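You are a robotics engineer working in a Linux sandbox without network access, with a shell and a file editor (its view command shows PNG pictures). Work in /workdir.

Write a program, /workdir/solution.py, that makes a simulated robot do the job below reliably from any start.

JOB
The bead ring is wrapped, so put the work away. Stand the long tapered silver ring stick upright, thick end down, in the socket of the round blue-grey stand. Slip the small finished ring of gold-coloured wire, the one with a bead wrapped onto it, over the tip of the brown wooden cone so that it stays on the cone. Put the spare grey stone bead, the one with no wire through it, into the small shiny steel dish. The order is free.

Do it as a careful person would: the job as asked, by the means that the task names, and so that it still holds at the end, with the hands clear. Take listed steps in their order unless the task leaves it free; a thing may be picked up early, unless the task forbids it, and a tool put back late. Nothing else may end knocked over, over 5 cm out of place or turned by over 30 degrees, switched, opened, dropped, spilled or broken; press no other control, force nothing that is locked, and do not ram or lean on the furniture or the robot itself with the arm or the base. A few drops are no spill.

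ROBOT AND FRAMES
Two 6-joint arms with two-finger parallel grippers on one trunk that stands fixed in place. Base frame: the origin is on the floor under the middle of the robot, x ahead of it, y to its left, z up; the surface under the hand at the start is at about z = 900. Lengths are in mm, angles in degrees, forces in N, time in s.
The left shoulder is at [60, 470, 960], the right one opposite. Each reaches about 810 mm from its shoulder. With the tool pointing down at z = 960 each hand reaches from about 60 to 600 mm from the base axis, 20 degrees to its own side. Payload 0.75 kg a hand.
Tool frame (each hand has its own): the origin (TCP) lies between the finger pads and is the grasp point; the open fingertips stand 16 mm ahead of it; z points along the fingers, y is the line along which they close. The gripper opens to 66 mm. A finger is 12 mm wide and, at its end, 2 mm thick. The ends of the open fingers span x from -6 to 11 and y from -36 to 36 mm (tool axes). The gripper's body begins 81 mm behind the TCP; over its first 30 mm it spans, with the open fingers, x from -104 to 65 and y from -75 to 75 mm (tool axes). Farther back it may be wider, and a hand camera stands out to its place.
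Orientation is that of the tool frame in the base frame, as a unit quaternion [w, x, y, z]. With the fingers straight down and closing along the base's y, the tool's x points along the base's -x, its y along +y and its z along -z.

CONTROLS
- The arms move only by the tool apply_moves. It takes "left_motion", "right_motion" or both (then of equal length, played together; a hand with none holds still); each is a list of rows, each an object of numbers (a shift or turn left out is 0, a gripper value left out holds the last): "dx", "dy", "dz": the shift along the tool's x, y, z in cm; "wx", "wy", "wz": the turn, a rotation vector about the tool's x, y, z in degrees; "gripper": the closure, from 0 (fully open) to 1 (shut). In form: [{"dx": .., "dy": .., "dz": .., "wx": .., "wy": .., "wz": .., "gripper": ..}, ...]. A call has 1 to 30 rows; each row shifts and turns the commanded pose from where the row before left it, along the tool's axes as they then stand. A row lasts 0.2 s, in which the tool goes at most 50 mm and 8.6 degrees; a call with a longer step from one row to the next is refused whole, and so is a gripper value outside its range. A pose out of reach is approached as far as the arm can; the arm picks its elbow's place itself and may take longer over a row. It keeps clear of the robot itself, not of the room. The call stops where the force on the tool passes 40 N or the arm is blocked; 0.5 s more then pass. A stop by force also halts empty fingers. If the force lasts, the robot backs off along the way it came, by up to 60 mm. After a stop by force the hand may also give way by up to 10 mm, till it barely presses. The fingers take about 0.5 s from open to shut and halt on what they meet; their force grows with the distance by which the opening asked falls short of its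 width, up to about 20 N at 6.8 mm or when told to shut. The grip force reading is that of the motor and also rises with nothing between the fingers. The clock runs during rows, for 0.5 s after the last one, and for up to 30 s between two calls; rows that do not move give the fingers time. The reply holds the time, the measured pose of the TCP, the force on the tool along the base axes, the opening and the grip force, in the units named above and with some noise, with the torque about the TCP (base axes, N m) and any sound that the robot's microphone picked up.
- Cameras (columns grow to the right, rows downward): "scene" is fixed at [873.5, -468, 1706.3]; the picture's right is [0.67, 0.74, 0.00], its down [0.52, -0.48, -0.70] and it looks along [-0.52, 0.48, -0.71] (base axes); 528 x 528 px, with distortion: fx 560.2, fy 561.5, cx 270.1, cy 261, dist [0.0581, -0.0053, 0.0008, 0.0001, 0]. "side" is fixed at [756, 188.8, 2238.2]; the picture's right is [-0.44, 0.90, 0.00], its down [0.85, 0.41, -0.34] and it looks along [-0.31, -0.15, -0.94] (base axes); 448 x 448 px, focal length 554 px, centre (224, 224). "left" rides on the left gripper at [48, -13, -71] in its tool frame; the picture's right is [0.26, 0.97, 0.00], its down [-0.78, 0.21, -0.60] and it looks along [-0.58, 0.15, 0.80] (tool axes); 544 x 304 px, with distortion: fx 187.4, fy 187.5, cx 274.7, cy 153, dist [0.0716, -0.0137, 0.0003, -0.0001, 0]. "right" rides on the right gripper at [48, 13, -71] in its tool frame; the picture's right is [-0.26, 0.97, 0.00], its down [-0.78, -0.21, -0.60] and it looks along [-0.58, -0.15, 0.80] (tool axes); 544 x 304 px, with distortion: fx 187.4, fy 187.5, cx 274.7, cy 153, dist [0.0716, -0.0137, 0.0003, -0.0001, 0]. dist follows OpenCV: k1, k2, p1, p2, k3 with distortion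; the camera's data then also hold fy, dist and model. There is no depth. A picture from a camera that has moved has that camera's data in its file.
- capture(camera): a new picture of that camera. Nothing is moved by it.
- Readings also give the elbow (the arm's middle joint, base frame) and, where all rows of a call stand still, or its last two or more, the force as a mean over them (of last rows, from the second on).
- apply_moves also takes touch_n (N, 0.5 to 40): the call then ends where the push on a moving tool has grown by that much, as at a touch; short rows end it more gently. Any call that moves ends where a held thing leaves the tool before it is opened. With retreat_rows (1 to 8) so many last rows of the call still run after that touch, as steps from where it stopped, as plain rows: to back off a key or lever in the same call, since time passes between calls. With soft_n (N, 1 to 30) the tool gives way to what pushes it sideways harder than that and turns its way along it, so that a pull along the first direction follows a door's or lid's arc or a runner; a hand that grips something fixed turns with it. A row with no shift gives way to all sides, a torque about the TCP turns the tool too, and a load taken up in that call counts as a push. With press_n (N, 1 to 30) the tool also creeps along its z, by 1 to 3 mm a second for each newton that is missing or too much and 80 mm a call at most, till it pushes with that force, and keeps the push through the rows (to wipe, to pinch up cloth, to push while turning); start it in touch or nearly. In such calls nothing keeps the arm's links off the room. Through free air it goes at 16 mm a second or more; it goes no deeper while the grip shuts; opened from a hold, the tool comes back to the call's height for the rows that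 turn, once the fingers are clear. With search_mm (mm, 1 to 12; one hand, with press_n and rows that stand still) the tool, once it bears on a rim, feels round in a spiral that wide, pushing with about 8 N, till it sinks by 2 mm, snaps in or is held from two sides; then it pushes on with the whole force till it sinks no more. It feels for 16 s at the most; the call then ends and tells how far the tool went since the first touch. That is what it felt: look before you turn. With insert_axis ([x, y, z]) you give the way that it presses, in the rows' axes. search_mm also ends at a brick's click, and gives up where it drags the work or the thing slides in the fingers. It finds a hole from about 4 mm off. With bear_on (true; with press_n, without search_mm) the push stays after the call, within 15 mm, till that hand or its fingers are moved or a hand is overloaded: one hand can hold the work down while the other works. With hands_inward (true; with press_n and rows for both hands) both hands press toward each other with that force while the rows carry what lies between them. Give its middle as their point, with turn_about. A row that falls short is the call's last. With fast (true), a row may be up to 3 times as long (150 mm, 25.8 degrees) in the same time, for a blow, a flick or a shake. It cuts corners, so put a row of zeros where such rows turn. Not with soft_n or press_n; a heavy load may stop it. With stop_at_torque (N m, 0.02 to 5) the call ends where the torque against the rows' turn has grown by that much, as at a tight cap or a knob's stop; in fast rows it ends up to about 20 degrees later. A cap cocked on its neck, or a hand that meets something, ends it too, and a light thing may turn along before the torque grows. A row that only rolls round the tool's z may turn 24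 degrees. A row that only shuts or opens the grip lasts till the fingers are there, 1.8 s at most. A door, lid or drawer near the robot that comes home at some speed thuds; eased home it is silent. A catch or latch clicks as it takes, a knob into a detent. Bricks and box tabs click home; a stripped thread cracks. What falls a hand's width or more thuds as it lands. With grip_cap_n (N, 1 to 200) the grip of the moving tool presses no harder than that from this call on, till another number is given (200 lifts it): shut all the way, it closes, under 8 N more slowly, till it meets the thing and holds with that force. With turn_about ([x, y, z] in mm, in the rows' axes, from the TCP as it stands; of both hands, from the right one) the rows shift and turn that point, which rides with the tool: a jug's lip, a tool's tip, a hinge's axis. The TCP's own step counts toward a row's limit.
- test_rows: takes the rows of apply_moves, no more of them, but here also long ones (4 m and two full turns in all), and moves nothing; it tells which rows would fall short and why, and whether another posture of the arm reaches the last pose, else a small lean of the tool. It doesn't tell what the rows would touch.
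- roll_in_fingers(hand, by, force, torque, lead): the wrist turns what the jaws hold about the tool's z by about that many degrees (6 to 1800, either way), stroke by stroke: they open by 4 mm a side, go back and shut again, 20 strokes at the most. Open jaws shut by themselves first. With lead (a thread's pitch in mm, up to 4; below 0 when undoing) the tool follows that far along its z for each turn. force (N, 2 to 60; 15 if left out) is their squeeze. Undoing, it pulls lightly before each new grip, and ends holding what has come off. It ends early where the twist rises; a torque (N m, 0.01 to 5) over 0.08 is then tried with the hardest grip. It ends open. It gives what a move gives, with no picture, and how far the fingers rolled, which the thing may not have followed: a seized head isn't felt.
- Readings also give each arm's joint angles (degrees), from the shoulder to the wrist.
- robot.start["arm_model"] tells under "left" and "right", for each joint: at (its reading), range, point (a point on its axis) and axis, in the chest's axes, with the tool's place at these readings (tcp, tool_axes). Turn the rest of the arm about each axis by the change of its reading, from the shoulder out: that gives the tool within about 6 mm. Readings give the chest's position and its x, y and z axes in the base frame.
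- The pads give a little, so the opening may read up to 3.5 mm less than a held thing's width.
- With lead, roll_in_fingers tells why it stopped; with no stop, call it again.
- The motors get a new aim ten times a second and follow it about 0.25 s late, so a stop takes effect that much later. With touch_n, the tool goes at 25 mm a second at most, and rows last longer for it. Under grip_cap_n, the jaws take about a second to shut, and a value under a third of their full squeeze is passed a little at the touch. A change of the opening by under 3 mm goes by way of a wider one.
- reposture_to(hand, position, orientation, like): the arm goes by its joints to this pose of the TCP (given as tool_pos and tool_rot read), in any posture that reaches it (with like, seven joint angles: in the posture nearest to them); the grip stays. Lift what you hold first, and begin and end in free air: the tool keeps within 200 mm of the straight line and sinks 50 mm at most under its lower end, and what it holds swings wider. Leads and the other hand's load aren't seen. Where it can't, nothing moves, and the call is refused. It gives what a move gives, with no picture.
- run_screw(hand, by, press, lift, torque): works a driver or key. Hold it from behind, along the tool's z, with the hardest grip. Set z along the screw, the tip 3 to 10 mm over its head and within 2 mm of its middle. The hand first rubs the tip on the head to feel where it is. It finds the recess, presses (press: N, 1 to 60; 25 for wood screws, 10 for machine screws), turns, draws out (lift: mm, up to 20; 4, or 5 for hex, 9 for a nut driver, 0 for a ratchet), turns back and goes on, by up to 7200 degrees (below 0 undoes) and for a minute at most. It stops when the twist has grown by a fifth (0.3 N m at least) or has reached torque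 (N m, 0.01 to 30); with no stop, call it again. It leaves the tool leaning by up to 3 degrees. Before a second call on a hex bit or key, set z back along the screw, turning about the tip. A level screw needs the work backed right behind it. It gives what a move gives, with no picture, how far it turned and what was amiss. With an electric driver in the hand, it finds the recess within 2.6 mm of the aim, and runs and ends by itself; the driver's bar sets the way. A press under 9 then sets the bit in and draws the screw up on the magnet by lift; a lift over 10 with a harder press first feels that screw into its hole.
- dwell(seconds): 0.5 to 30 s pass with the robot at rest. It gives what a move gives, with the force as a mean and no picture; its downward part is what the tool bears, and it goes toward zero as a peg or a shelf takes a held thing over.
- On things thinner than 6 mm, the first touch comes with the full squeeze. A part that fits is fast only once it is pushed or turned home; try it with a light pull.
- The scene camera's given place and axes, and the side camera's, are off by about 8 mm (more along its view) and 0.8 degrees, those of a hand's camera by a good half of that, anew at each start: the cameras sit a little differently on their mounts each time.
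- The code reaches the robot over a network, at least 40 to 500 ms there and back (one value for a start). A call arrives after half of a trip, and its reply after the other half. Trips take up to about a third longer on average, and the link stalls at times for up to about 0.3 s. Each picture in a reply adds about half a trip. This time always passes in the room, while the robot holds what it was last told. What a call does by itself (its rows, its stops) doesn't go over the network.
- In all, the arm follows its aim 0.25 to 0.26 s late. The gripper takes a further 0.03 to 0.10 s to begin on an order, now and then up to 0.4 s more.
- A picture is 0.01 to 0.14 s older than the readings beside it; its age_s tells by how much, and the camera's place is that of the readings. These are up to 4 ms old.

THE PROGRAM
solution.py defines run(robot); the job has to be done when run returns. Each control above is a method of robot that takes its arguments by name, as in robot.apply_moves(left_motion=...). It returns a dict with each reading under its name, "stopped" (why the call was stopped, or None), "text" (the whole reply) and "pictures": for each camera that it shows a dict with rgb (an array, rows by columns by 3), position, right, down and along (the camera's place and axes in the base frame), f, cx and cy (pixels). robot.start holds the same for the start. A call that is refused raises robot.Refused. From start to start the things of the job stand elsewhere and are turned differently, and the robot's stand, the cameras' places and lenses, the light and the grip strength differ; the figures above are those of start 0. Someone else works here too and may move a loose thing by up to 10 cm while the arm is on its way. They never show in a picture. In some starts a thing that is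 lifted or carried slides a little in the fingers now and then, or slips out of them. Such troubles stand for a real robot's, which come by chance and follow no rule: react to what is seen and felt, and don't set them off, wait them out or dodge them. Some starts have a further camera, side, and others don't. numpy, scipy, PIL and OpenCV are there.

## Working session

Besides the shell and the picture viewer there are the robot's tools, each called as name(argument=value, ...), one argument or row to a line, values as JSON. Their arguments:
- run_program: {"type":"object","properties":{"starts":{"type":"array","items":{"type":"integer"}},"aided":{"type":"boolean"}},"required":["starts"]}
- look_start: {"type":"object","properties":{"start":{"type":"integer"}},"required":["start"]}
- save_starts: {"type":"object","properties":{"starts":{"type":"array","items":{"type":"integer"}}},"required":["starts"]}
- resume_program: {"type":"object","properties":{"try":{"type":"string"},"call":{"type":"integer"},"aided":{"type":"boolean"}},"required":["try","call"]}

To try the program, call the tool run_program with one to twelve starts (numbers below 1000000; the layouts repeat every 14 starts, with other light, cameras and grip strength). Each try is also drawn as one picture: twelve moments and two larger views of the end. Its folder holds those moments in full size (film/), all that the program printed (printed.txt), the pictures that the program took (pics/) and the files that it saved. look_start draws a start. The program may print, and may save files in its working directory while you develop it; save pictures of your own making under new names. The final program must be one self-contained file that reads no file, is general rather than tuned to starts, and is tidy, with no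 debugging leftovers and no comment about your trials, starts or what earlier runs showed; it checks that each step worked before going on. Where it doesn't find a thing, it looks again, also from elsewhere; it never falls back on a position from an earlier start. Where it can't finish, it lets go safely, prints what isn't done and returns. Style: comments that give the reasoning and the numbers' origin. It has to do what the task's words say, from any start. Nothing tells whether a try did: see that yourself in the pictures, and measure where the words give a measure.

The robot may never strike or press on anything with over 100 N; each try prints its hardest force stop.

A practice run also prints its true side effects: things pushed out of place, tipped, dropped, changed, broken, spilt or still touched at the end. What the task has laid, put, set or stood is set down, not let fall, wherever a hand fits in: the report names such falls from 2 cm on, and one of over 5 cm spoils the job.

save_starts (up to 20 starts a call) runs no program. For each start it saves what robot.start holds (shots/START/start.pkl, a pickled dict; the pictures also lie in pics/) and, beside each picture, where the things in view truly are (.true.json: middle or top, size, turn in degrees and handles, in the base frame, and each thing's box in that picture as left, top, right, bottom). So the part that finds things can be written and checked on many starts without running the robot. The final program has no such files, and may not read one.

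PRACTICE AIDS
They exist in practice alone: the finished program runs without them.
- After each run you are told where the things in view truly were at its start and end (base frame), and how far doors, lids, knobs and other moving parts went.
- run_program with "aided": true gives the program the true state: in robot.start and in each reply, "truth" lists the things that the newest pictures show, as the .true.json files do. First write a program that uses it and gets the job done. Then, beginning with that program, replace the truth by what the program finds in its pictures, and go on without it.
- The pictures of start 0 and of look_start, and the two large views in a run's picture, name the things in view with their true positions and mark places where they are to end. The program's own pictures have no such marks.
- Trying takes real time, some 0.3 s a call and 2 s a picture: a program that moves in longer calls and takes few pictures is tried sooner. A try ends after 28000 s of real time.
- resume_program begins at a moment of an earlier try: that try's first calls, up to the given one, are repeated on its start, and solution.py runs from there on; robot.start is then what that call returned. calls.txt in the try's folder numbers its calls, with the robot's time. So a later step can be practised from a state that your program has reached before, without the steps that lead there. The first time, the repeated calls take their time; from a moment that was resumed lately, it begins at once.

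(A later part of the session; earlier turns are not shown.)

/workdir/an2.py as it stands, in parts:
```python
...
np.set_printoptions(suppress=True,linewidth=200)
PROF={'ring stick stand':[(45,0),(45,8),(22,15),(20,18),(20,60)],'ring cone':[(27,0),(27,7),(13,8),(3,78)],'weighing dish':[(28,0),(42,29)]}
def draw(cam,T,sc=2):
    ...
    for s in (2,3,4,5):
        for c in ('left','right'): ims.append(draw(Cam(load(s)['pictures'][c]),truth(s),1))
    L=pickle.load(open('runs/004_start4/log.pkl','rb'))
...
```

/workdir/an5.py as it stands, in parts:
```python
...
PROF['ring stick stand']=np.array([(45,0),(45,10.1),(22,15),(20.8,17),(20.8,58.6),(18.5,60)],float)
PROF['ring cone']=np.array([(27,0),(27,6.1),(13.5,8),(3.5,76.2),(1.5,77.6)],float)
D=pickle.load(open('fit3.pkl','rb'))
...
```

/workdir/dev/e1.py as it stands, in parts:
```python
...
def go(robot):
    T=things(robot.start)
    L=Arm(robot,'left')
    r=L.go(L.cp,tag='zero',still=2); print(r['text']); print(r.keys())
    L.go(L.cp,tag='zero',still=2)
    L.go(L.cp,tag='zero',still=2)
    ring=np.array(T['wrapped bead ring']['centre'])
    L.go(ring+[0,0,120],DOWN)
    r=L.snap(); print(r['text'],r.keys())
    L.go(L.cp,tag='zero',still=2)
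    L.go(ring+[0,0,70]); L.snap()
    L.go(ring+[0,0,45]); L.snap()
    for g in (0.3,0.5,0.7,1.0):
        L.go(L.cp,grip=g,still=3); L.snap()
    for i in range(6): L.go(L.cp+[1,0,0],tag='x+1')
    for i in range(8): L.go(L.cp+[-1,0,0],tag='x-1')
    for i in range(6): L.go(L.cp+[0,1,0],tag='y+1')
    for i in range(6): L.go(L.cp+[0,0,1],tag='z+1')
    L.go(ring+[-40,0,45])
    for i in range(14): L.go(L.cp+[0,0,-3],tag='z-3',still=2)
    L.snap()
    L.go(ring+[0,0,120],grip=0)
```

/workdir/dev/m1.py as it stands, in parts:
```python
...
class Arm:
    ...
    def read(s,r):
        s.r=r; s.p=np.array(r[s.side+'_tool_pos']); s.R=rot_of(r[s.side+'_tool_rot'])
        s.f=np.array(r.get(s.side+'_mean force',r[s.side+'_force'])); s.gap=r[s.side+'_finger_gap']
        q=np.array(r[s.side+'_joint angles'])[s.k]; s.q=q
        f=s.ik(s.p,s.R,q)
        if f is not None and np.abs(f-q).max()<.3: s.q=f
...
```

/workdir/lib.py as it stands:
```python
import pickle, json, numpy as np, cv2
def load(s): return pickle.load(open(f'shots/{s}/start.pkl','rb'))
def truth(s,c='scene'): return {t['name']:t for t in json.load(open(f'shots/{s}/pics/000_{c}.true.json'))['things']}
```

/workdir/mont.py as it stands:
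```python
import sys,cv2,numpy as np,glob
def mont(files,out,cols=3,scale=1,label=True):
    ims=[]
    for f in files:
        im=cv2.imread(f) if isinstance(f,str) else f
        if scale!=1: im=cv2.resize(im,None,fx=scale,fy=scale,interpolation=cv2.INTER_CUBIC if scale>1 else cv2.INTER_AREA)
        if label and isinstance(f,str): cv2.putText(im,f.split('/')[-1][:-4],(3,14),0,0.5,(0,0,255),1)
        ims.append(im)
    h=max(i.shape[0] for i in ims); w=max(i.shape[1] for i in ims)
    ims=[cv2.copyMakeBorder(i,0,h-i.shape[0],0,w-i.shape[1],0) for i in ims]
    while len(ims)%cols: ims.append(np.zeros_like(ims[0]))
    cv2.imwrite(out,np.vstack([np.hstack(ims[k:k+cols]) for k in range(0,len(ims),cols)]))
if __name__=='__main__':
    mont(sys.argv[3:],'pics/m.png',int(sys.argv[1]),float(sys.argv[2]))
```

View /workdir/pics/m.png

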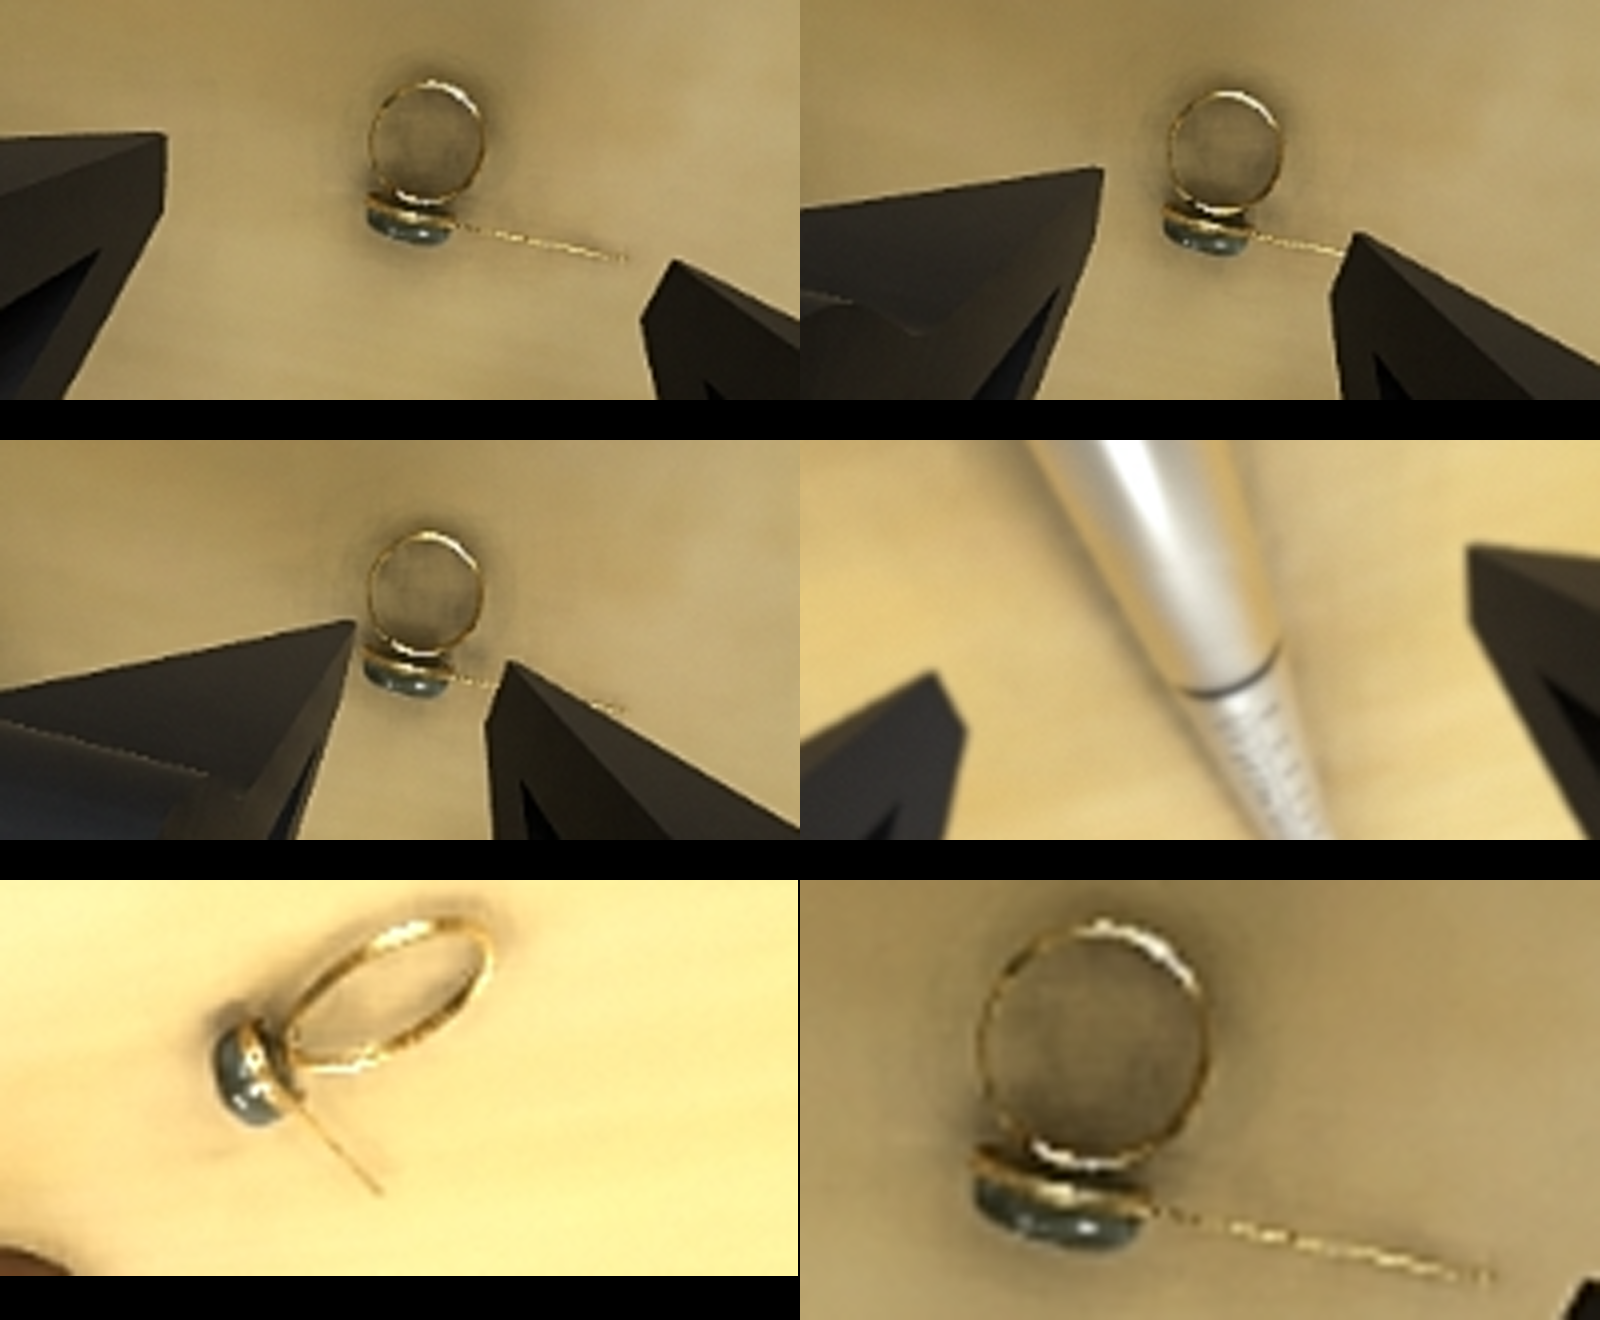

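save_starts(
  starts=[20,21,22,23,24,25,26,27,28,29,30,31,32,33,34,35,36,37,38,39],
)

```text
shots/20: start.pkl, pics/000_scene.true.json, pics/000_right.true.json, pics/000_left.true.json, pics/000_side.true.json
shots/21: start.pkl, pics/000_scene.true.json, pics/000_right.true.json, pics/000_left.true.json, pics/000_side.true.json
shots/22: start.pkl, pics/000_scene.true.json, pics/000_right.true.json, pics/000_left.true.json, pics/000_side.true.json
shots/23: start.pkl, pics/000_scene.true.json, pics/000_right.true.json, pics/000_left.true.json, pics/000_side.true.json
shots/24: start.pkl, pics/000_scene.true.json, pics/000_right.true.json, pics/000_left.true.json, pics/000_side.true.json
shots/25: start.pkl, pics/000_scene.true.json, pics/000_right.true.json, pics/000_left.true.json, pics/000_side.true.json
shots/26: start.pkl, pics/000_scene.true.json, pics/000_right.true.json, pics/000_left.true.json, pics/000_side.true.json
shots/27: start.pkl, pics/000_scene.true.json, pics/000_right.true.json, pics/000_left.true.json, pics/000_side.true.json
shots/28: start.pkl, pics/000_scene.true.json, pics/000_right.true.json, pics/000_left.true.json, pics/000_side.true.json
shots/29: start.pkl, pics/000_scene.true.json, pics/000_right.true.json, pics/000_left.true.json, pics/000_side.true.json
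shots/30: start.pkl, pics/000_scene.true.json, pics/000_right.true.json, pics/000_left.true.json, pics/000_side.true.json
shots/31: start.pkl, pics/000_scene.true.json, pics/000_right.true.json, pics/000_left.true.json, pics/000_side.true.json
shots/32: start.pkl, pics/000_scene.true.json, pics/000_right.true.json, pics/000_left.true.json, pics/000_side.true.json
shots/33: start.pkl, pics/000_scene.true.json, pics/000_right.true.json, pics/000_left.true.json, pics/000_side.true.json
shots/34: start.pkl, pics/000_scene.true.json, pics/000_right.true.json, pics/000_left.true.json, pics/000_side.true.json
shots/35: start.pkl, pics/000_scene.true.json, pics/000_right.true.json, pics/000_left.true.json, pics/000_side.true.json
shots/36: start.pkl, pics/000_scene.true.json, pics/000_right.true.json, pics/000_left.true.json, pics/000_side.true.json
shots/37: start.pkl, pics/000_scene.true.json, pics/000_right.true.json, pics/000_left.true.json, pics/000_side.true.json
shots/38: start.pkl, pics/000_scene.true.json, pics/000_right.true.json, pics/000_left.true.json, pics/000_side.true.json
shots/39: start.pkl, pics/000_scene.true.json, pics/000_right.true.json, pics/000_left.true.json, pics/000_side.true.json
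```

```bash
cd /workdir; cat > crop.py <<'E'
from lib import *
from mont import mont
import sys
ims=[]
cam=sys.argv[1]
for s in range(int(sys.argv[2]),int(sys.argv[3])):
    d=load(s)
    if cam not in d['pictures']: continue
    T=truth(s,cam); im=d['pictures'][cam]['rgb'][...,::-1]
    row=[]
    for k,w in (('stone bead',16),('wrapped bead ring',16),('weighing dish',32),('ring cone',32)):
        if k in T:
            b=T[k]['box']; c=((b[0]+b[2])/2,(b[1]+b[3])/2); p=cv2.getRectSubPix(np.ascontiguousarray(im),(2*w,2*w),c)
            row.append(cv2.resize(p,(96,96),interpolation=cv2.INTER_CUBIC))
        else: row.append(np.zeros((96,96,3),np.uint8))
    r=np.hstack(row); cv2.putText(r,str(s),(2,12),0,.45,(0,0,255),1); ims.append(r)
mont(ims,'pics/m.png',4)
E
python3 -c "
from lib import *
print(truth(0)['stone bead']); print({k:v for k,v in load(0)['pictures']['left'].items() if k!='rgb'})"
```

```text
{'name': 'stone bead', 'centre': [255.0, -116.0, 903.0], 'size': [15.0, 11.0, 6.0], 'yaw': -6.0, 'tilt': 0, 'foot_top_z': [900.0, 906.0], 'box': [185, 299, 193, 306]}
{'position': array([ 246.2,  184.4, 1187.7]), 'right': array([-0.2533,  0.9673,  0.0116]), 'down': array([0.7807, 0.1974, 0.5929]), 'along': array([ 0.5713,  0.1592, -0.8052]), 'f': 187.4, 'cx': 274.7, 'cy': 153.0, 'fy': 187.5, 'dist': array([ 0.0716, -0.0137,  0.0003, -0.0001,  0.    ]), 'model': 'radial', 'age_s': 0.018}
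```

```bash
cd /workdir; python3 crop.py scene 0 40; cp pics/m.png pics/m1.png; python3 mont.py 5 0.62 $(for s in 20 21 22 23 24 25 26 27 28 29 30 31 32 33 34 35 36 37 38 39; do echo shots/$s/pics/000_scene.png; done)
```

```text
Traceback (most recent call last):
  File "/workdir/crop.py", line 13, in <module>
    b=T[k]['box']; c=((b[0]+b[2])/2,(b[1]+b[3])/2); p=cv2.getRectSubPix(np.ascontiguousarray(im),(2*w,2*w),c)
      ~~~~^^^^^^^
KeyError: 'box'
```

View /workdir/pics/m1.png

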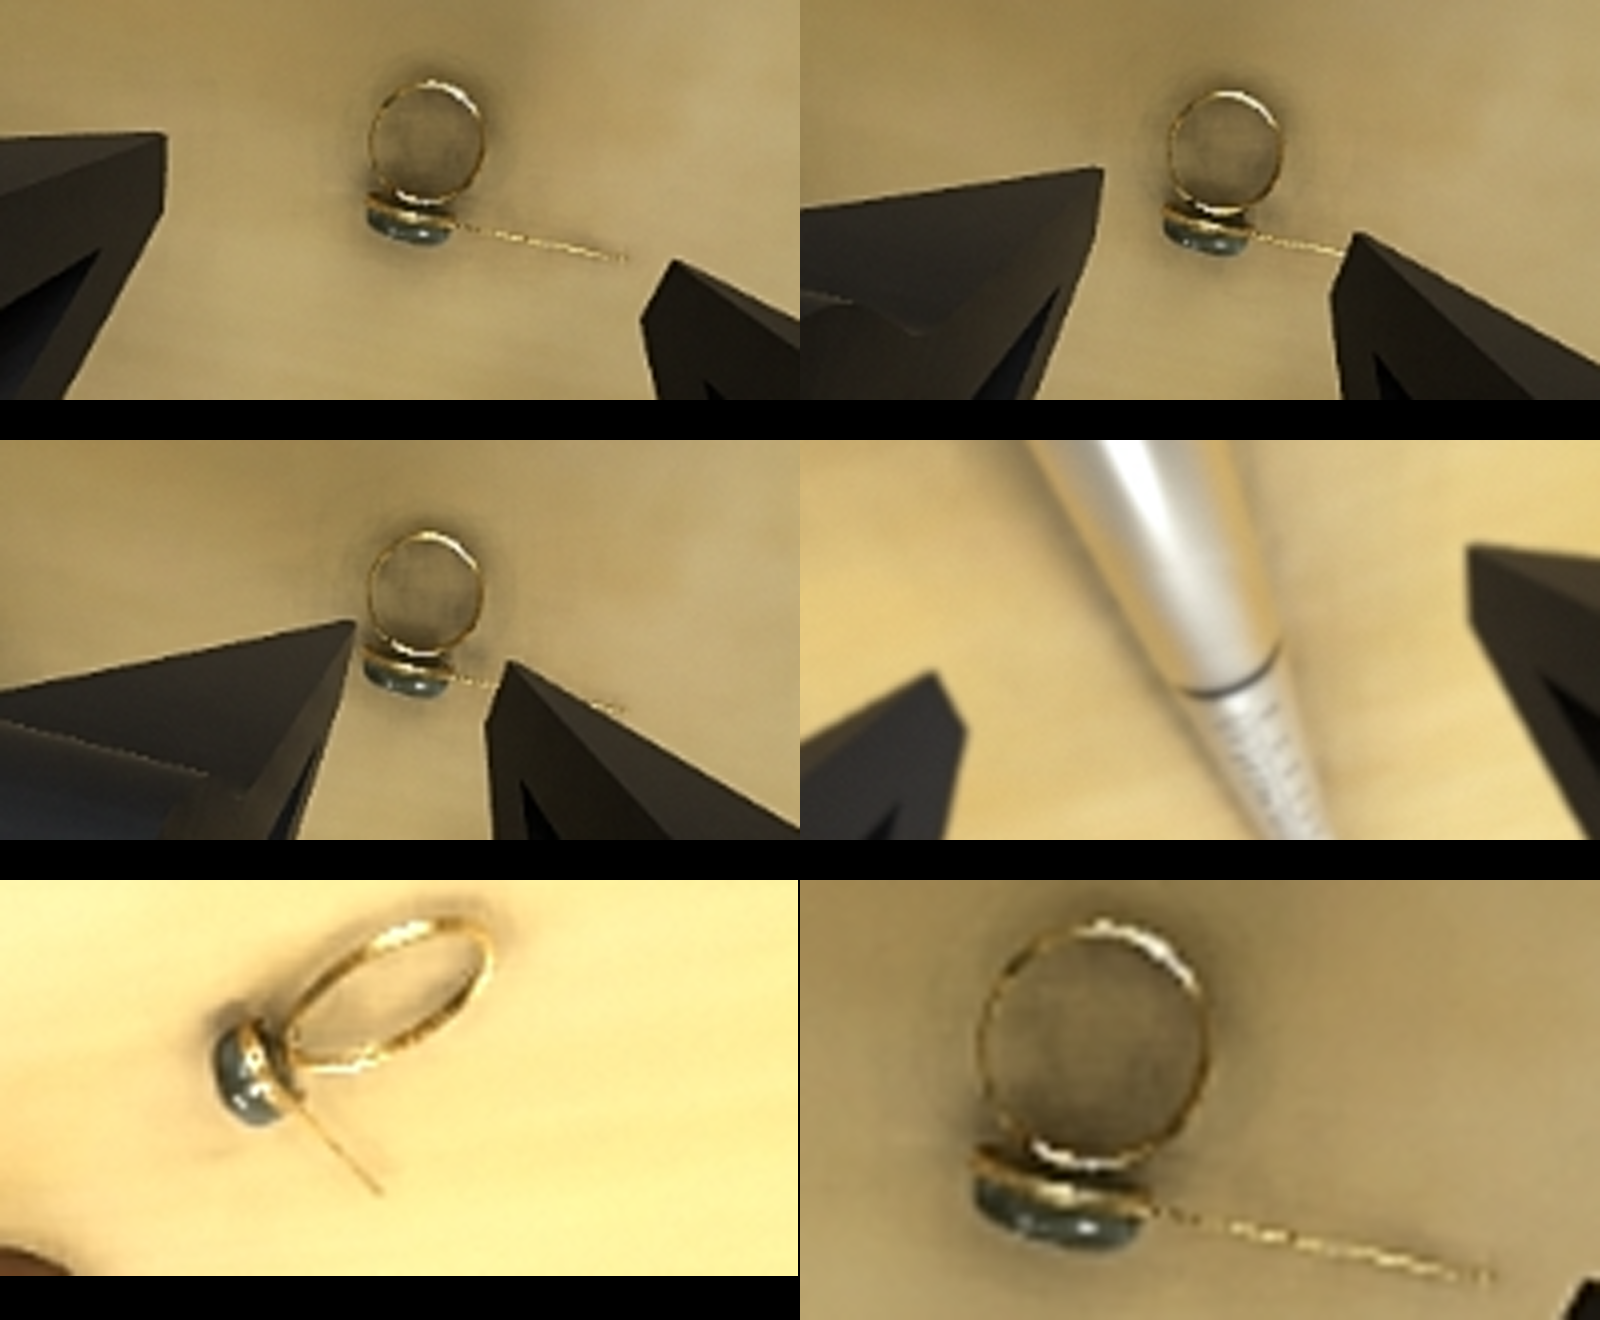

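View /workdir/pics/m.png

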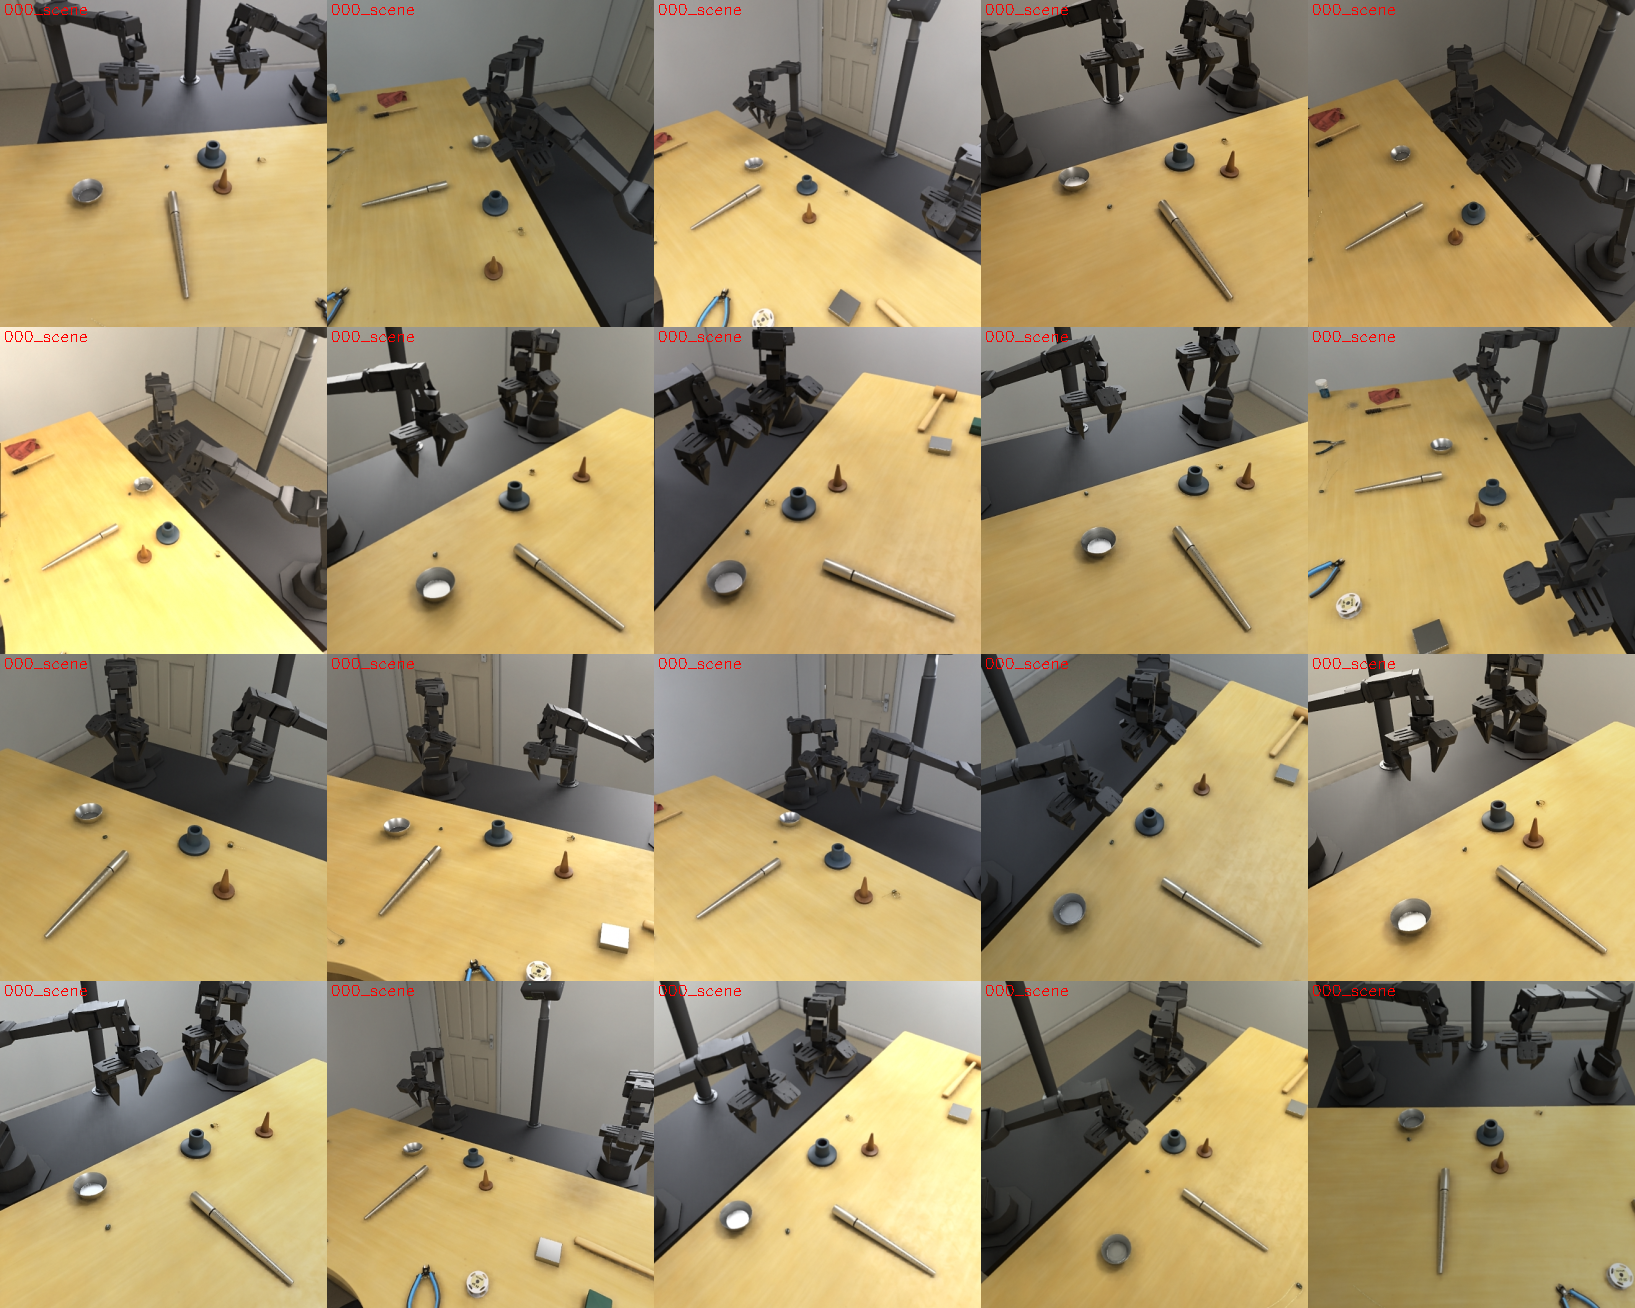

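```bash
mkdir -p /workdir/src; cd /workdir; cat > src/a_head.py <<'E'
import cv2
import numpy as np
from scipy.spatial.transform import Rotation

TABLE = 900.0


def unit(v):
    return v / np.linalg.norm(v, axis=-1, keepdims=True)


def pose(place=(0, 0, 0), turn=(0, 0, 0)):
    """4 x 4 pose from a place and a rotation vector (degrees)."""
    T = np.eye(4)
    T[:3, :3] = cv2.Rodrigues(np.radians(np.array(turn, float)))[0]
    T[:3, 3] = place
    return T


def frame(v):
    """4 x 4 pose(s) from x, y, z and the turns about x, then y, then z."""
    v = np.asarray(v, float)
    T = np.zeros(v.shape[:-1] + (4, 4))
    T[..., :3, :3] = Rotation.from_euler('xyz', v[..., 3:], degrees=True).as_matrix()
    T[..., :3, 3] = v[..., :3]
    T[..., 3, 3] = 1
    return T


def numbers(T):
    """The inverse of frame()."""
    return np.r_[T[:3, 3], Rotation.from_matrix(T[:3, :3]).as_euler('xyz', degrees=True)]


def turn_of(T):
    return Rotation.from_matrix(T[:3, :3]).as_rotvec(degrees=True)


def carry(T, X):
    """Points X (n x 3) carried by the pose(s) T."""
    return np.asarray(X, float) @ T[..., :3, :3].swapaxes(-1, -2) + T[..., None, :3, 3]


def wrap(angle):
    return (angle + 180) % 360 - 180


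inv = np.linalg.inv
norm = np.linalg.norm

E
cat > src/b_picture.py <<'E'

class Picture:
    """A picture with its lens. Its pose is the given one until something better is known."""

    def __init__(self, camera, data):
        self.camera = camera
        self.given = np.eye(4)
        axes = np.array([data['right'], data['down'], data['along']]).T
        self.given[:3, :3] = Rotation.from_matrix(axes).as_matrix()
        self.given[:3, 3] = data['position']
        self.pose = self.given
        self.f = np.array([data['f'], data.get('fy', data['f'])])
        self.centre = np.array([data['cx'], data['cy']]) - 0.5  # pixel 0 spans 0 to 1
        self.dist = np.array(data.get('dist', np.zeros(5)), float)
        rgb = np.asarray(data['rgb'], np.float32) + 4  # keeps ratios calm in black parts
        self.size = np.array(rgb.shape[1::-1])
        # All colours are taken relative to the wood, which cancels exposure and colour cast.
        # The wood is the median of the yellower half of what lies on the bench.
        grid = np.mgrid[:self.size[0]:4, :self.size[1]:4].reshape(2, -1).T
        seen = rgb[grid[:, 1], grid[:, 0]][on_bench(self.on_plane(grid, TABLE))]
        seen = seen if len(seen) > 50 else rgb.reshape(-1, 3)
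        yellow = seen[:, 1] - seen[:, 2]
        self.wood = np.median(seen[yellow >= np.percentile(yellow, 50)], axis=0)
        self.rgb = cv2.GaussianBlur(rgb / self.wood, (0, 0), 0.6)

    def bend(self, x, y):
        k1, k2, p1, p2, k3 = self.dist
        r2 = np.minimum(x * x + y * y, 3.5)  # the polynomial folds back beyond the corners
        k = r2 * (k1 + r2 * (k2 + r2 * k3))
        return x * k + 2 * p1 * x * y + p2 * (r2 + 2 * x * x), y * k + p1 * (r2 + 2 * y * y) + 2 * p2 * x * y

    def pixels(self, Y):
        """Pixels of points given in the camera's own axes."""
        depth = np.maximum(Y[..., 2], 1e-3)
        x, y = Y[..., 0] / depth, Y[..., 1] / depth
        dx, dy = self.bend(x, y)
        return np.stack([x + dx, y + dy], -1) * self.f + self.centre

    def project(self, X):
        return self.pixels(carry(inv(self.pose), np.atleast_2d(X)))

    def on_plane(self, uv, z):
        """Where the pixels' rays meet the level plane at height z; far off if they don't."""
        x0, y0 = x, y = np.moveaxis((np.asarray(uv, float) - self.centre) / self.f, -1, 0)
        for _ in range(6):
            dx, dy = self.bend(x, y)
            x, y = x0 - dx, y0 - dy
        ray = np.stack([x, y, np.ones_like(x)], -1) @ self.pose[:3, :3].T
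        return self.pose[:3, 3] + ray * ((z - self.pose[2, 3]) / np.minimum(ray[..., 2:], -1e-3))

    def shows(self, uv, margin=2):
        return ((uv >= margin) & (uv <= self.size - 1 - margin)).all(-1)

    def sample(self, uv):
        at = np.clip(uv, -9, 9999).astype(np.float32).reshape(-1, uv.shape[-2], 2)
        out = cv2.remap(self.rgb, at, None, cv2.INTER_LINEAR, borderMode=cv2.BORDER_REPLICATE)
        return out.reshape(uv.shape[:-1] + (3,))


def on_bench(X):
    """The part of the bench that the arms reach (810 mm from shoulders at x = 60)."""
    return (X[..., 0] > 190) & (X[..., 0] < 830) & (np.abs(X[..., 1]) < 640)


def tones(rgb):
    """Lightness, blueness and redness of colours relative to the wood (1, 0, 0 for wood)."""
    r, g, b = np.moveaxis(rgb, -1, 0)
    return (r + g) / 2, (b - g) / (b + g), (r - g) / (r + g)

E
cat > t1.py <<'E'
for f in ('a_head','b_picture'): exec(open(f'src/{f}.py').read())
from lib import *
from mont import mont
np.set_printoptions(suppress=True,linewidth=200,precision=2)
import collections
S=collections.defaultdict(list)
for s in range(40):
    d=load(s)
    for cam in d['pictures']:
        p=Picture(cam,d['pictures'][cam]); T=truth(s,cam)
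        L,B,R=tones(p.rgb)
        if cam in('scene','side'):
            g=np.mgrid[240:700:20,-500:500:20].reshape(2,-1).T; uv=p.project(np.c_[g,np.full(len(g),900)]); uv=uv[p.shows(uv)]
            t=np.array(tones(p.sample(uv))).T; t=t[t[:,0]>.5]
            S['wood lo'].append(np.percentile(t,3,axis=0)); S['wood hi'].append(np.percentile(t,97,axis=0)); S['wood'].append(p.wood)
        for k,t in T.items():
            if 'box' not in t or cam not in('scene','side'): continue
            b=t['box']; c=np.array([[(b[0]+b[2])/2-.5,(b[1]+b[3])/2-.5]])
            if k=='ring cone': c[0,1]=b[1]*.35+b[3]*.65
            S[k].append(np.array(tones(p.sample(c)))[:,0])
for k,v in S.items(): print(k,len(v),*np.percentile(v,[0,10,50,90,100],axis=0).T)
E
python3 t1.py
```

```text
wood lo 80 [0.56 0.62 0.7  0.76 0.81] [-0.06 -0.04 -0.03 -0.02 -0.02] [-0.06 -0.04 -0.02 -0.01 -0.01]
wood hi 80 [1.01 1.04 1.08 1.11 1.18] [0.03 0.05 0.09 0.13 0.17] [0.01 0.01 0.02 0.03 0.08]
wood 80 [172. 198. 223. 246. 259.] [143.  167.9 194.5 214.  253. ] [ 86.  103.9 123.  135.1 161. ]
stone bead 31 [0.29 0.32 0.38 0.53 0.64] [-0.    0.02  0.11  0.16  0.18] [-0.08 -0.07 -0.06 -0.04 -0.02]
weighing dish 80 [0.29 0.38 0.51 0.79 1.15] [0.16 0.18 0.2  0.22 0.24] [-0.09 -0.08 -0.06 -0.05  0.03]
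wrapped bead ring 54 [0.42 0.62 0.78 0.88 0.98] [-0.11 -0.04 -0.01  0.04  0.07] [-0.04 -0.01  0.01  0.03  0.05]
ring cone 80 [0.26 0.3  0.4  0.51 0.66] [-0.18 -0.15 -0.09 -0.04  0.03] [0.09 0.11 0.14 0.16 0.23]
ring stick 80 [0.51 0.63 0.81 1.08 1.27] [0.08 0.11 0.15 0.21 0.23] [-0.08 -0.06 -0.04 -0.02 -0.  ]
ring stick stand 80 [0.03 0.04 0.29 0.42 0.51] [0.14 0.19 0.25 0.27 0.33] [-0.28 -0.15 -0.13 -0.09 -0.04]
rawhide mallet 12 [0.97 1.02 1.05 1.08 1.1 ] [0.03 0.04 0.06 0.08 0.14] [-0.04 -0.02 -0.01  0.    0.01]
steel bench block 14 [0.45 0.48 0.76 1.17 1.2 ] [-0.07  0.2   0.21  0.24  0.24] [-0.09 -0.08 -0.07 -0.04  0.04]
green ring box lid 4 [0.46 0.46 0.47 0.51 0.53] [0.15 0.15 0.16 0.16 0.16] [-0.27 -0.26 -0.25 -0.24 -0.24]
ring box 4 [0.3  0.31 0.41 0.51 0.53] [-0.01  0.04  0.15  0.16  0.16] [-0.25 -0.25 -0.23 -0.11 -0.06]
```

```bash
cd /workdir; cat > t2.py <<'E'
for f in ('a_head','b_picture'): exec(open(f'src/{f}.py').read())
from lib import *
from mont import mont
from scipy.optimize import least_squares
np.set_printoptions(suppress=True,linewidth=200,precision=2)
def toolT(r,side):
    q=r[side+'_tool_rot']; T=np.eye(4); T[:3,:3]=Rotation.from_quat([*q[1:],q[0]]).as_matrix(); T[:3,3]=r[side+'_tool_pos']; return T
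def model(g,gap):
    xB,xA,z,k,dy=g[:5]; X=[];Tn=[]
    for s in (1,-1):
        y=s*(gap/2+dy)
        for u in np.linspace(.15,.8,8): X.append([xB+(xA-xB)*u,y,z]); Tn.append([s,0,0])
        for u in np.linspace(2,25,14): X.append([xB-k*u,y,z-u]); Tn.append([s*k,0,s])
    return np.array(X,float),unit(np.array(Tn,float))
def proj(p,M,d,X): return p.pixels(carry(inv(M@frame(d)),X))
def meas(p,M,d,g,gap,reach):
    X,Tn=model(g,gap); uv=proj(p,M,d,X); t=unit(proj(p,M,d,X+.1*Tn)-uv); n=np.c_[t[:,1],-t[:,0]]
    o=np.arange(-reach,reach+.01,.1)
    P=uv[:,None]+n[:,None]*o[None,:,None]
    s=tones(p.sample(P+n[:,None]))[0]-tones(p.sample(P-n[:,None]))[0]
    k=s.argmax(1); return uv+n*o[k][:,None],n,s.max(1)>.2
g=np.array([-6,6,16,.45,0.])
D=[]
for s in range(40):
    d=load(s)
    for side in('left','right'):
        p=Picture(side,d['pictures'][side]); D.append([p,inv(toolT(d,side))@p.given,np.zeros(6),66.])
sig=np.array([2.6,2.6,2.6,.3,.3,.3])
for it,reach in enumerate((12,6,3,2,1.5,1.5)):
    for e in D:
        p,M,d,gap=e; m=meas(p,M,d,g,gap,reach); e[4:]=[m]
        f=lambda d:np.r_[((proj(p,M,d,model(g,gap)[0])-m[0])*m[1]).sum(1)[m[2]],.5*d/sig]
        e[2]=least_squares(f,d,loss='soft_l1',f_scale=max(.3,reach/6)).x
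    def F(h):
        gg=np.array([h[0],6,h[1],h[2],0]); out=[]
        for p,M,d,gap,m in D:
            X=model(gg,gap)[0]; r=lambda d:((proj(p,M,d,X)-m[0])*m[1]).sum(1)[m[2]]
            r0=r(d); J=np.array([(r(d+1e-3*e)-r0)/1e-3 for e in np.eye(6)]).T; w=1/np.sqrt(1+(r0/.5)**2)[:,None]
            A=np.r_[J*w,np.diag(.5/sig)]; b=np.r_[r0*w[:,0],.5*d/sig]; out.append(b-A@np.linalg.lstsq(A,b,rcond=None)[0])
        return np.concatenate(out)
    h=least_squares(F,g[[0,2,3]],max_nfev=3).x; g[[0,2,3]]=h
    ds=np.array([e[2] for e in D]); print(g,ds.mean(0),ds.std(0),np.median(np.abs(F(h))))
print(np.array([e[2] for e in D[::2]]).mean(0),np.array([e[2] for e in D[1::2]]).mean(0))
ims=[]
for p,M,d,gap,m in D[:12]:
    im=cv2.resize(np.clip(p.rgb*p.wood,0,255).astype(np.uint8)[...,::-1],None,fx=3,fy=3)
    for u in proj(p,M,d,np.r_[model(g,gap)[0],[[6,33,g[2]],[6,-33,g[2]]]]): cv2.circle(im,tuple(((u+.5)*3-.5).round().astype(int)),1,(0,0,255),-1)
    ims.append(im[240:620,540:1140])
mont(ims,'pics/m.png',3)
E
python3 t2.py
```

```text
[-7.32  6.   16.4   0.34  0.  ] [-0.12  8.56  4.82  1.71 -0.05 -0.39] [2.62 5.58 4.92 1.51 0.68 2.7 ] 0.46277927083290193Traceback (most recent call last):
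  File "/workdir/t2.py", line 31, in <module>
    p,M,d,gap=e; m=meas(p,M,d,g,gap,reach); e[4:]=[m]
    ^^^^^^^^^
ValueError: too many values to unpack (expected 4)
```

View /workdir/pics/m.png

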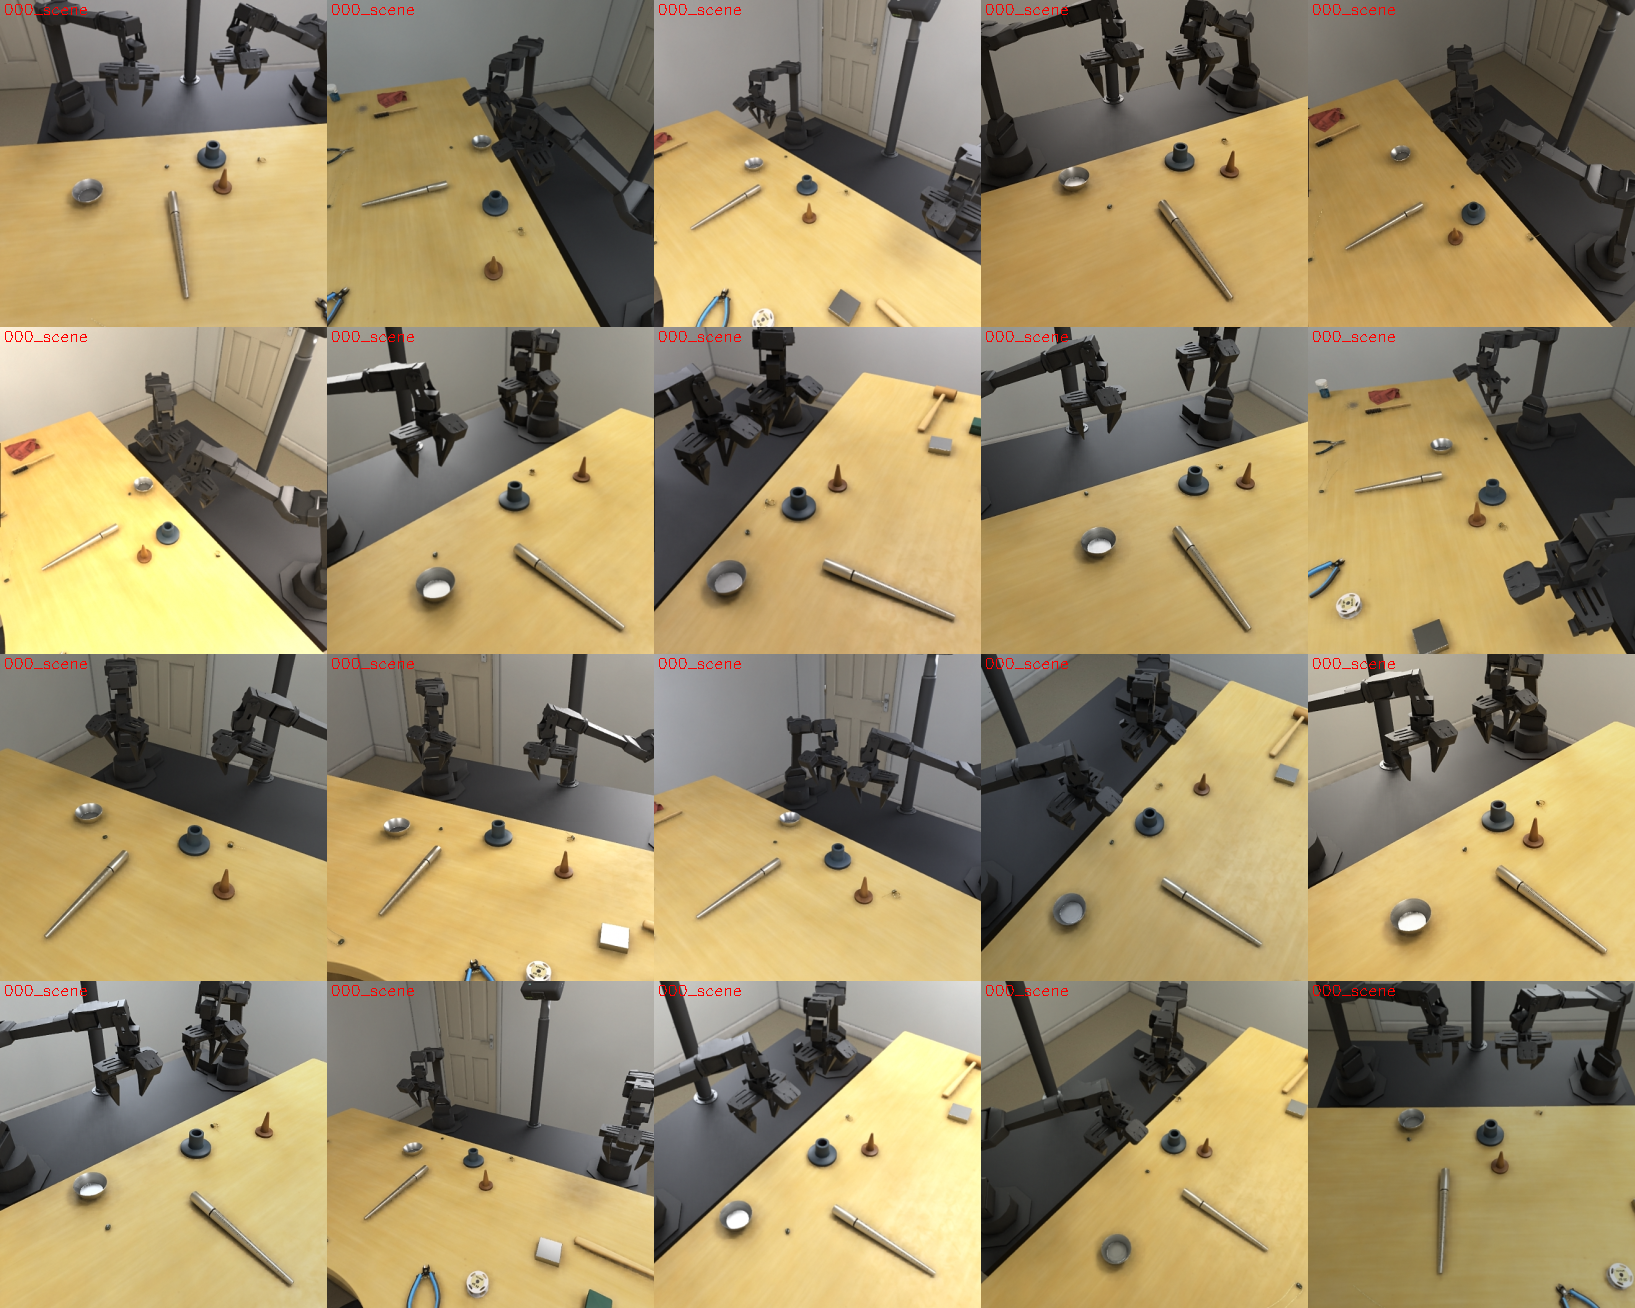

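```bash
cd /workdir; python3 - <<'E'
for f in ('a_head','b_picture'): exec(open(f'src/{f}.py').read())
from lib import *
np.set_printoptions(suppress=True,linewidth=200,precision=2)
def toolT(r,side):
    q=r[side+'_tool_rot']; T=np.eye(4); T[:3,:3]=Rotation.from_quat([*q[1:],q[0]]).as_matrix(); T[:3,3]=r[side+'_tool_pos']; return T
d=load(0)
for side in('left','right'):
    p=Picture(side,d['pictures'][side]); M=inv(toolT(d,side))@p.given
    print(p.pixels(carry(inv(M),[[6,33,16],[-6,33,16],[6,-33,16],[-6,-33,16],[-15,33,-4],[-15,-33,-4]])))
# mean image of the finger masks
for side in('left','right'):
    pts=[]
    for s in range(40):
        d=load(s); p=Picture(side,d['pictures'][side]); L=tones(p.rgb)[0]; pts.append(L<.42)
    m=np.mean(pts,0); cv2.imwrite(f'pics/f_{side}.png',cv2.resize((m*255).astype(np.uint8)[70:230,150:400],None,fx=3,fy=3,interpolation=cv2.INTER_NEAREST))
E
python3 mont.py 2 1 pics/f_left.png pics/f_right.png
```

```text
[[335.74 133.66]
 [326.39 151.07]
 [210.56 103.86]
 [209.35 125.29]
 [328.   187.52]
 [196.31 162.83]]
[[337.07 104.65]
 [338.45 126.09]
 [211.51 135.24]
 [221.07 152.63]
 [351.81 163.85]
 [219.56 189.43]]
```

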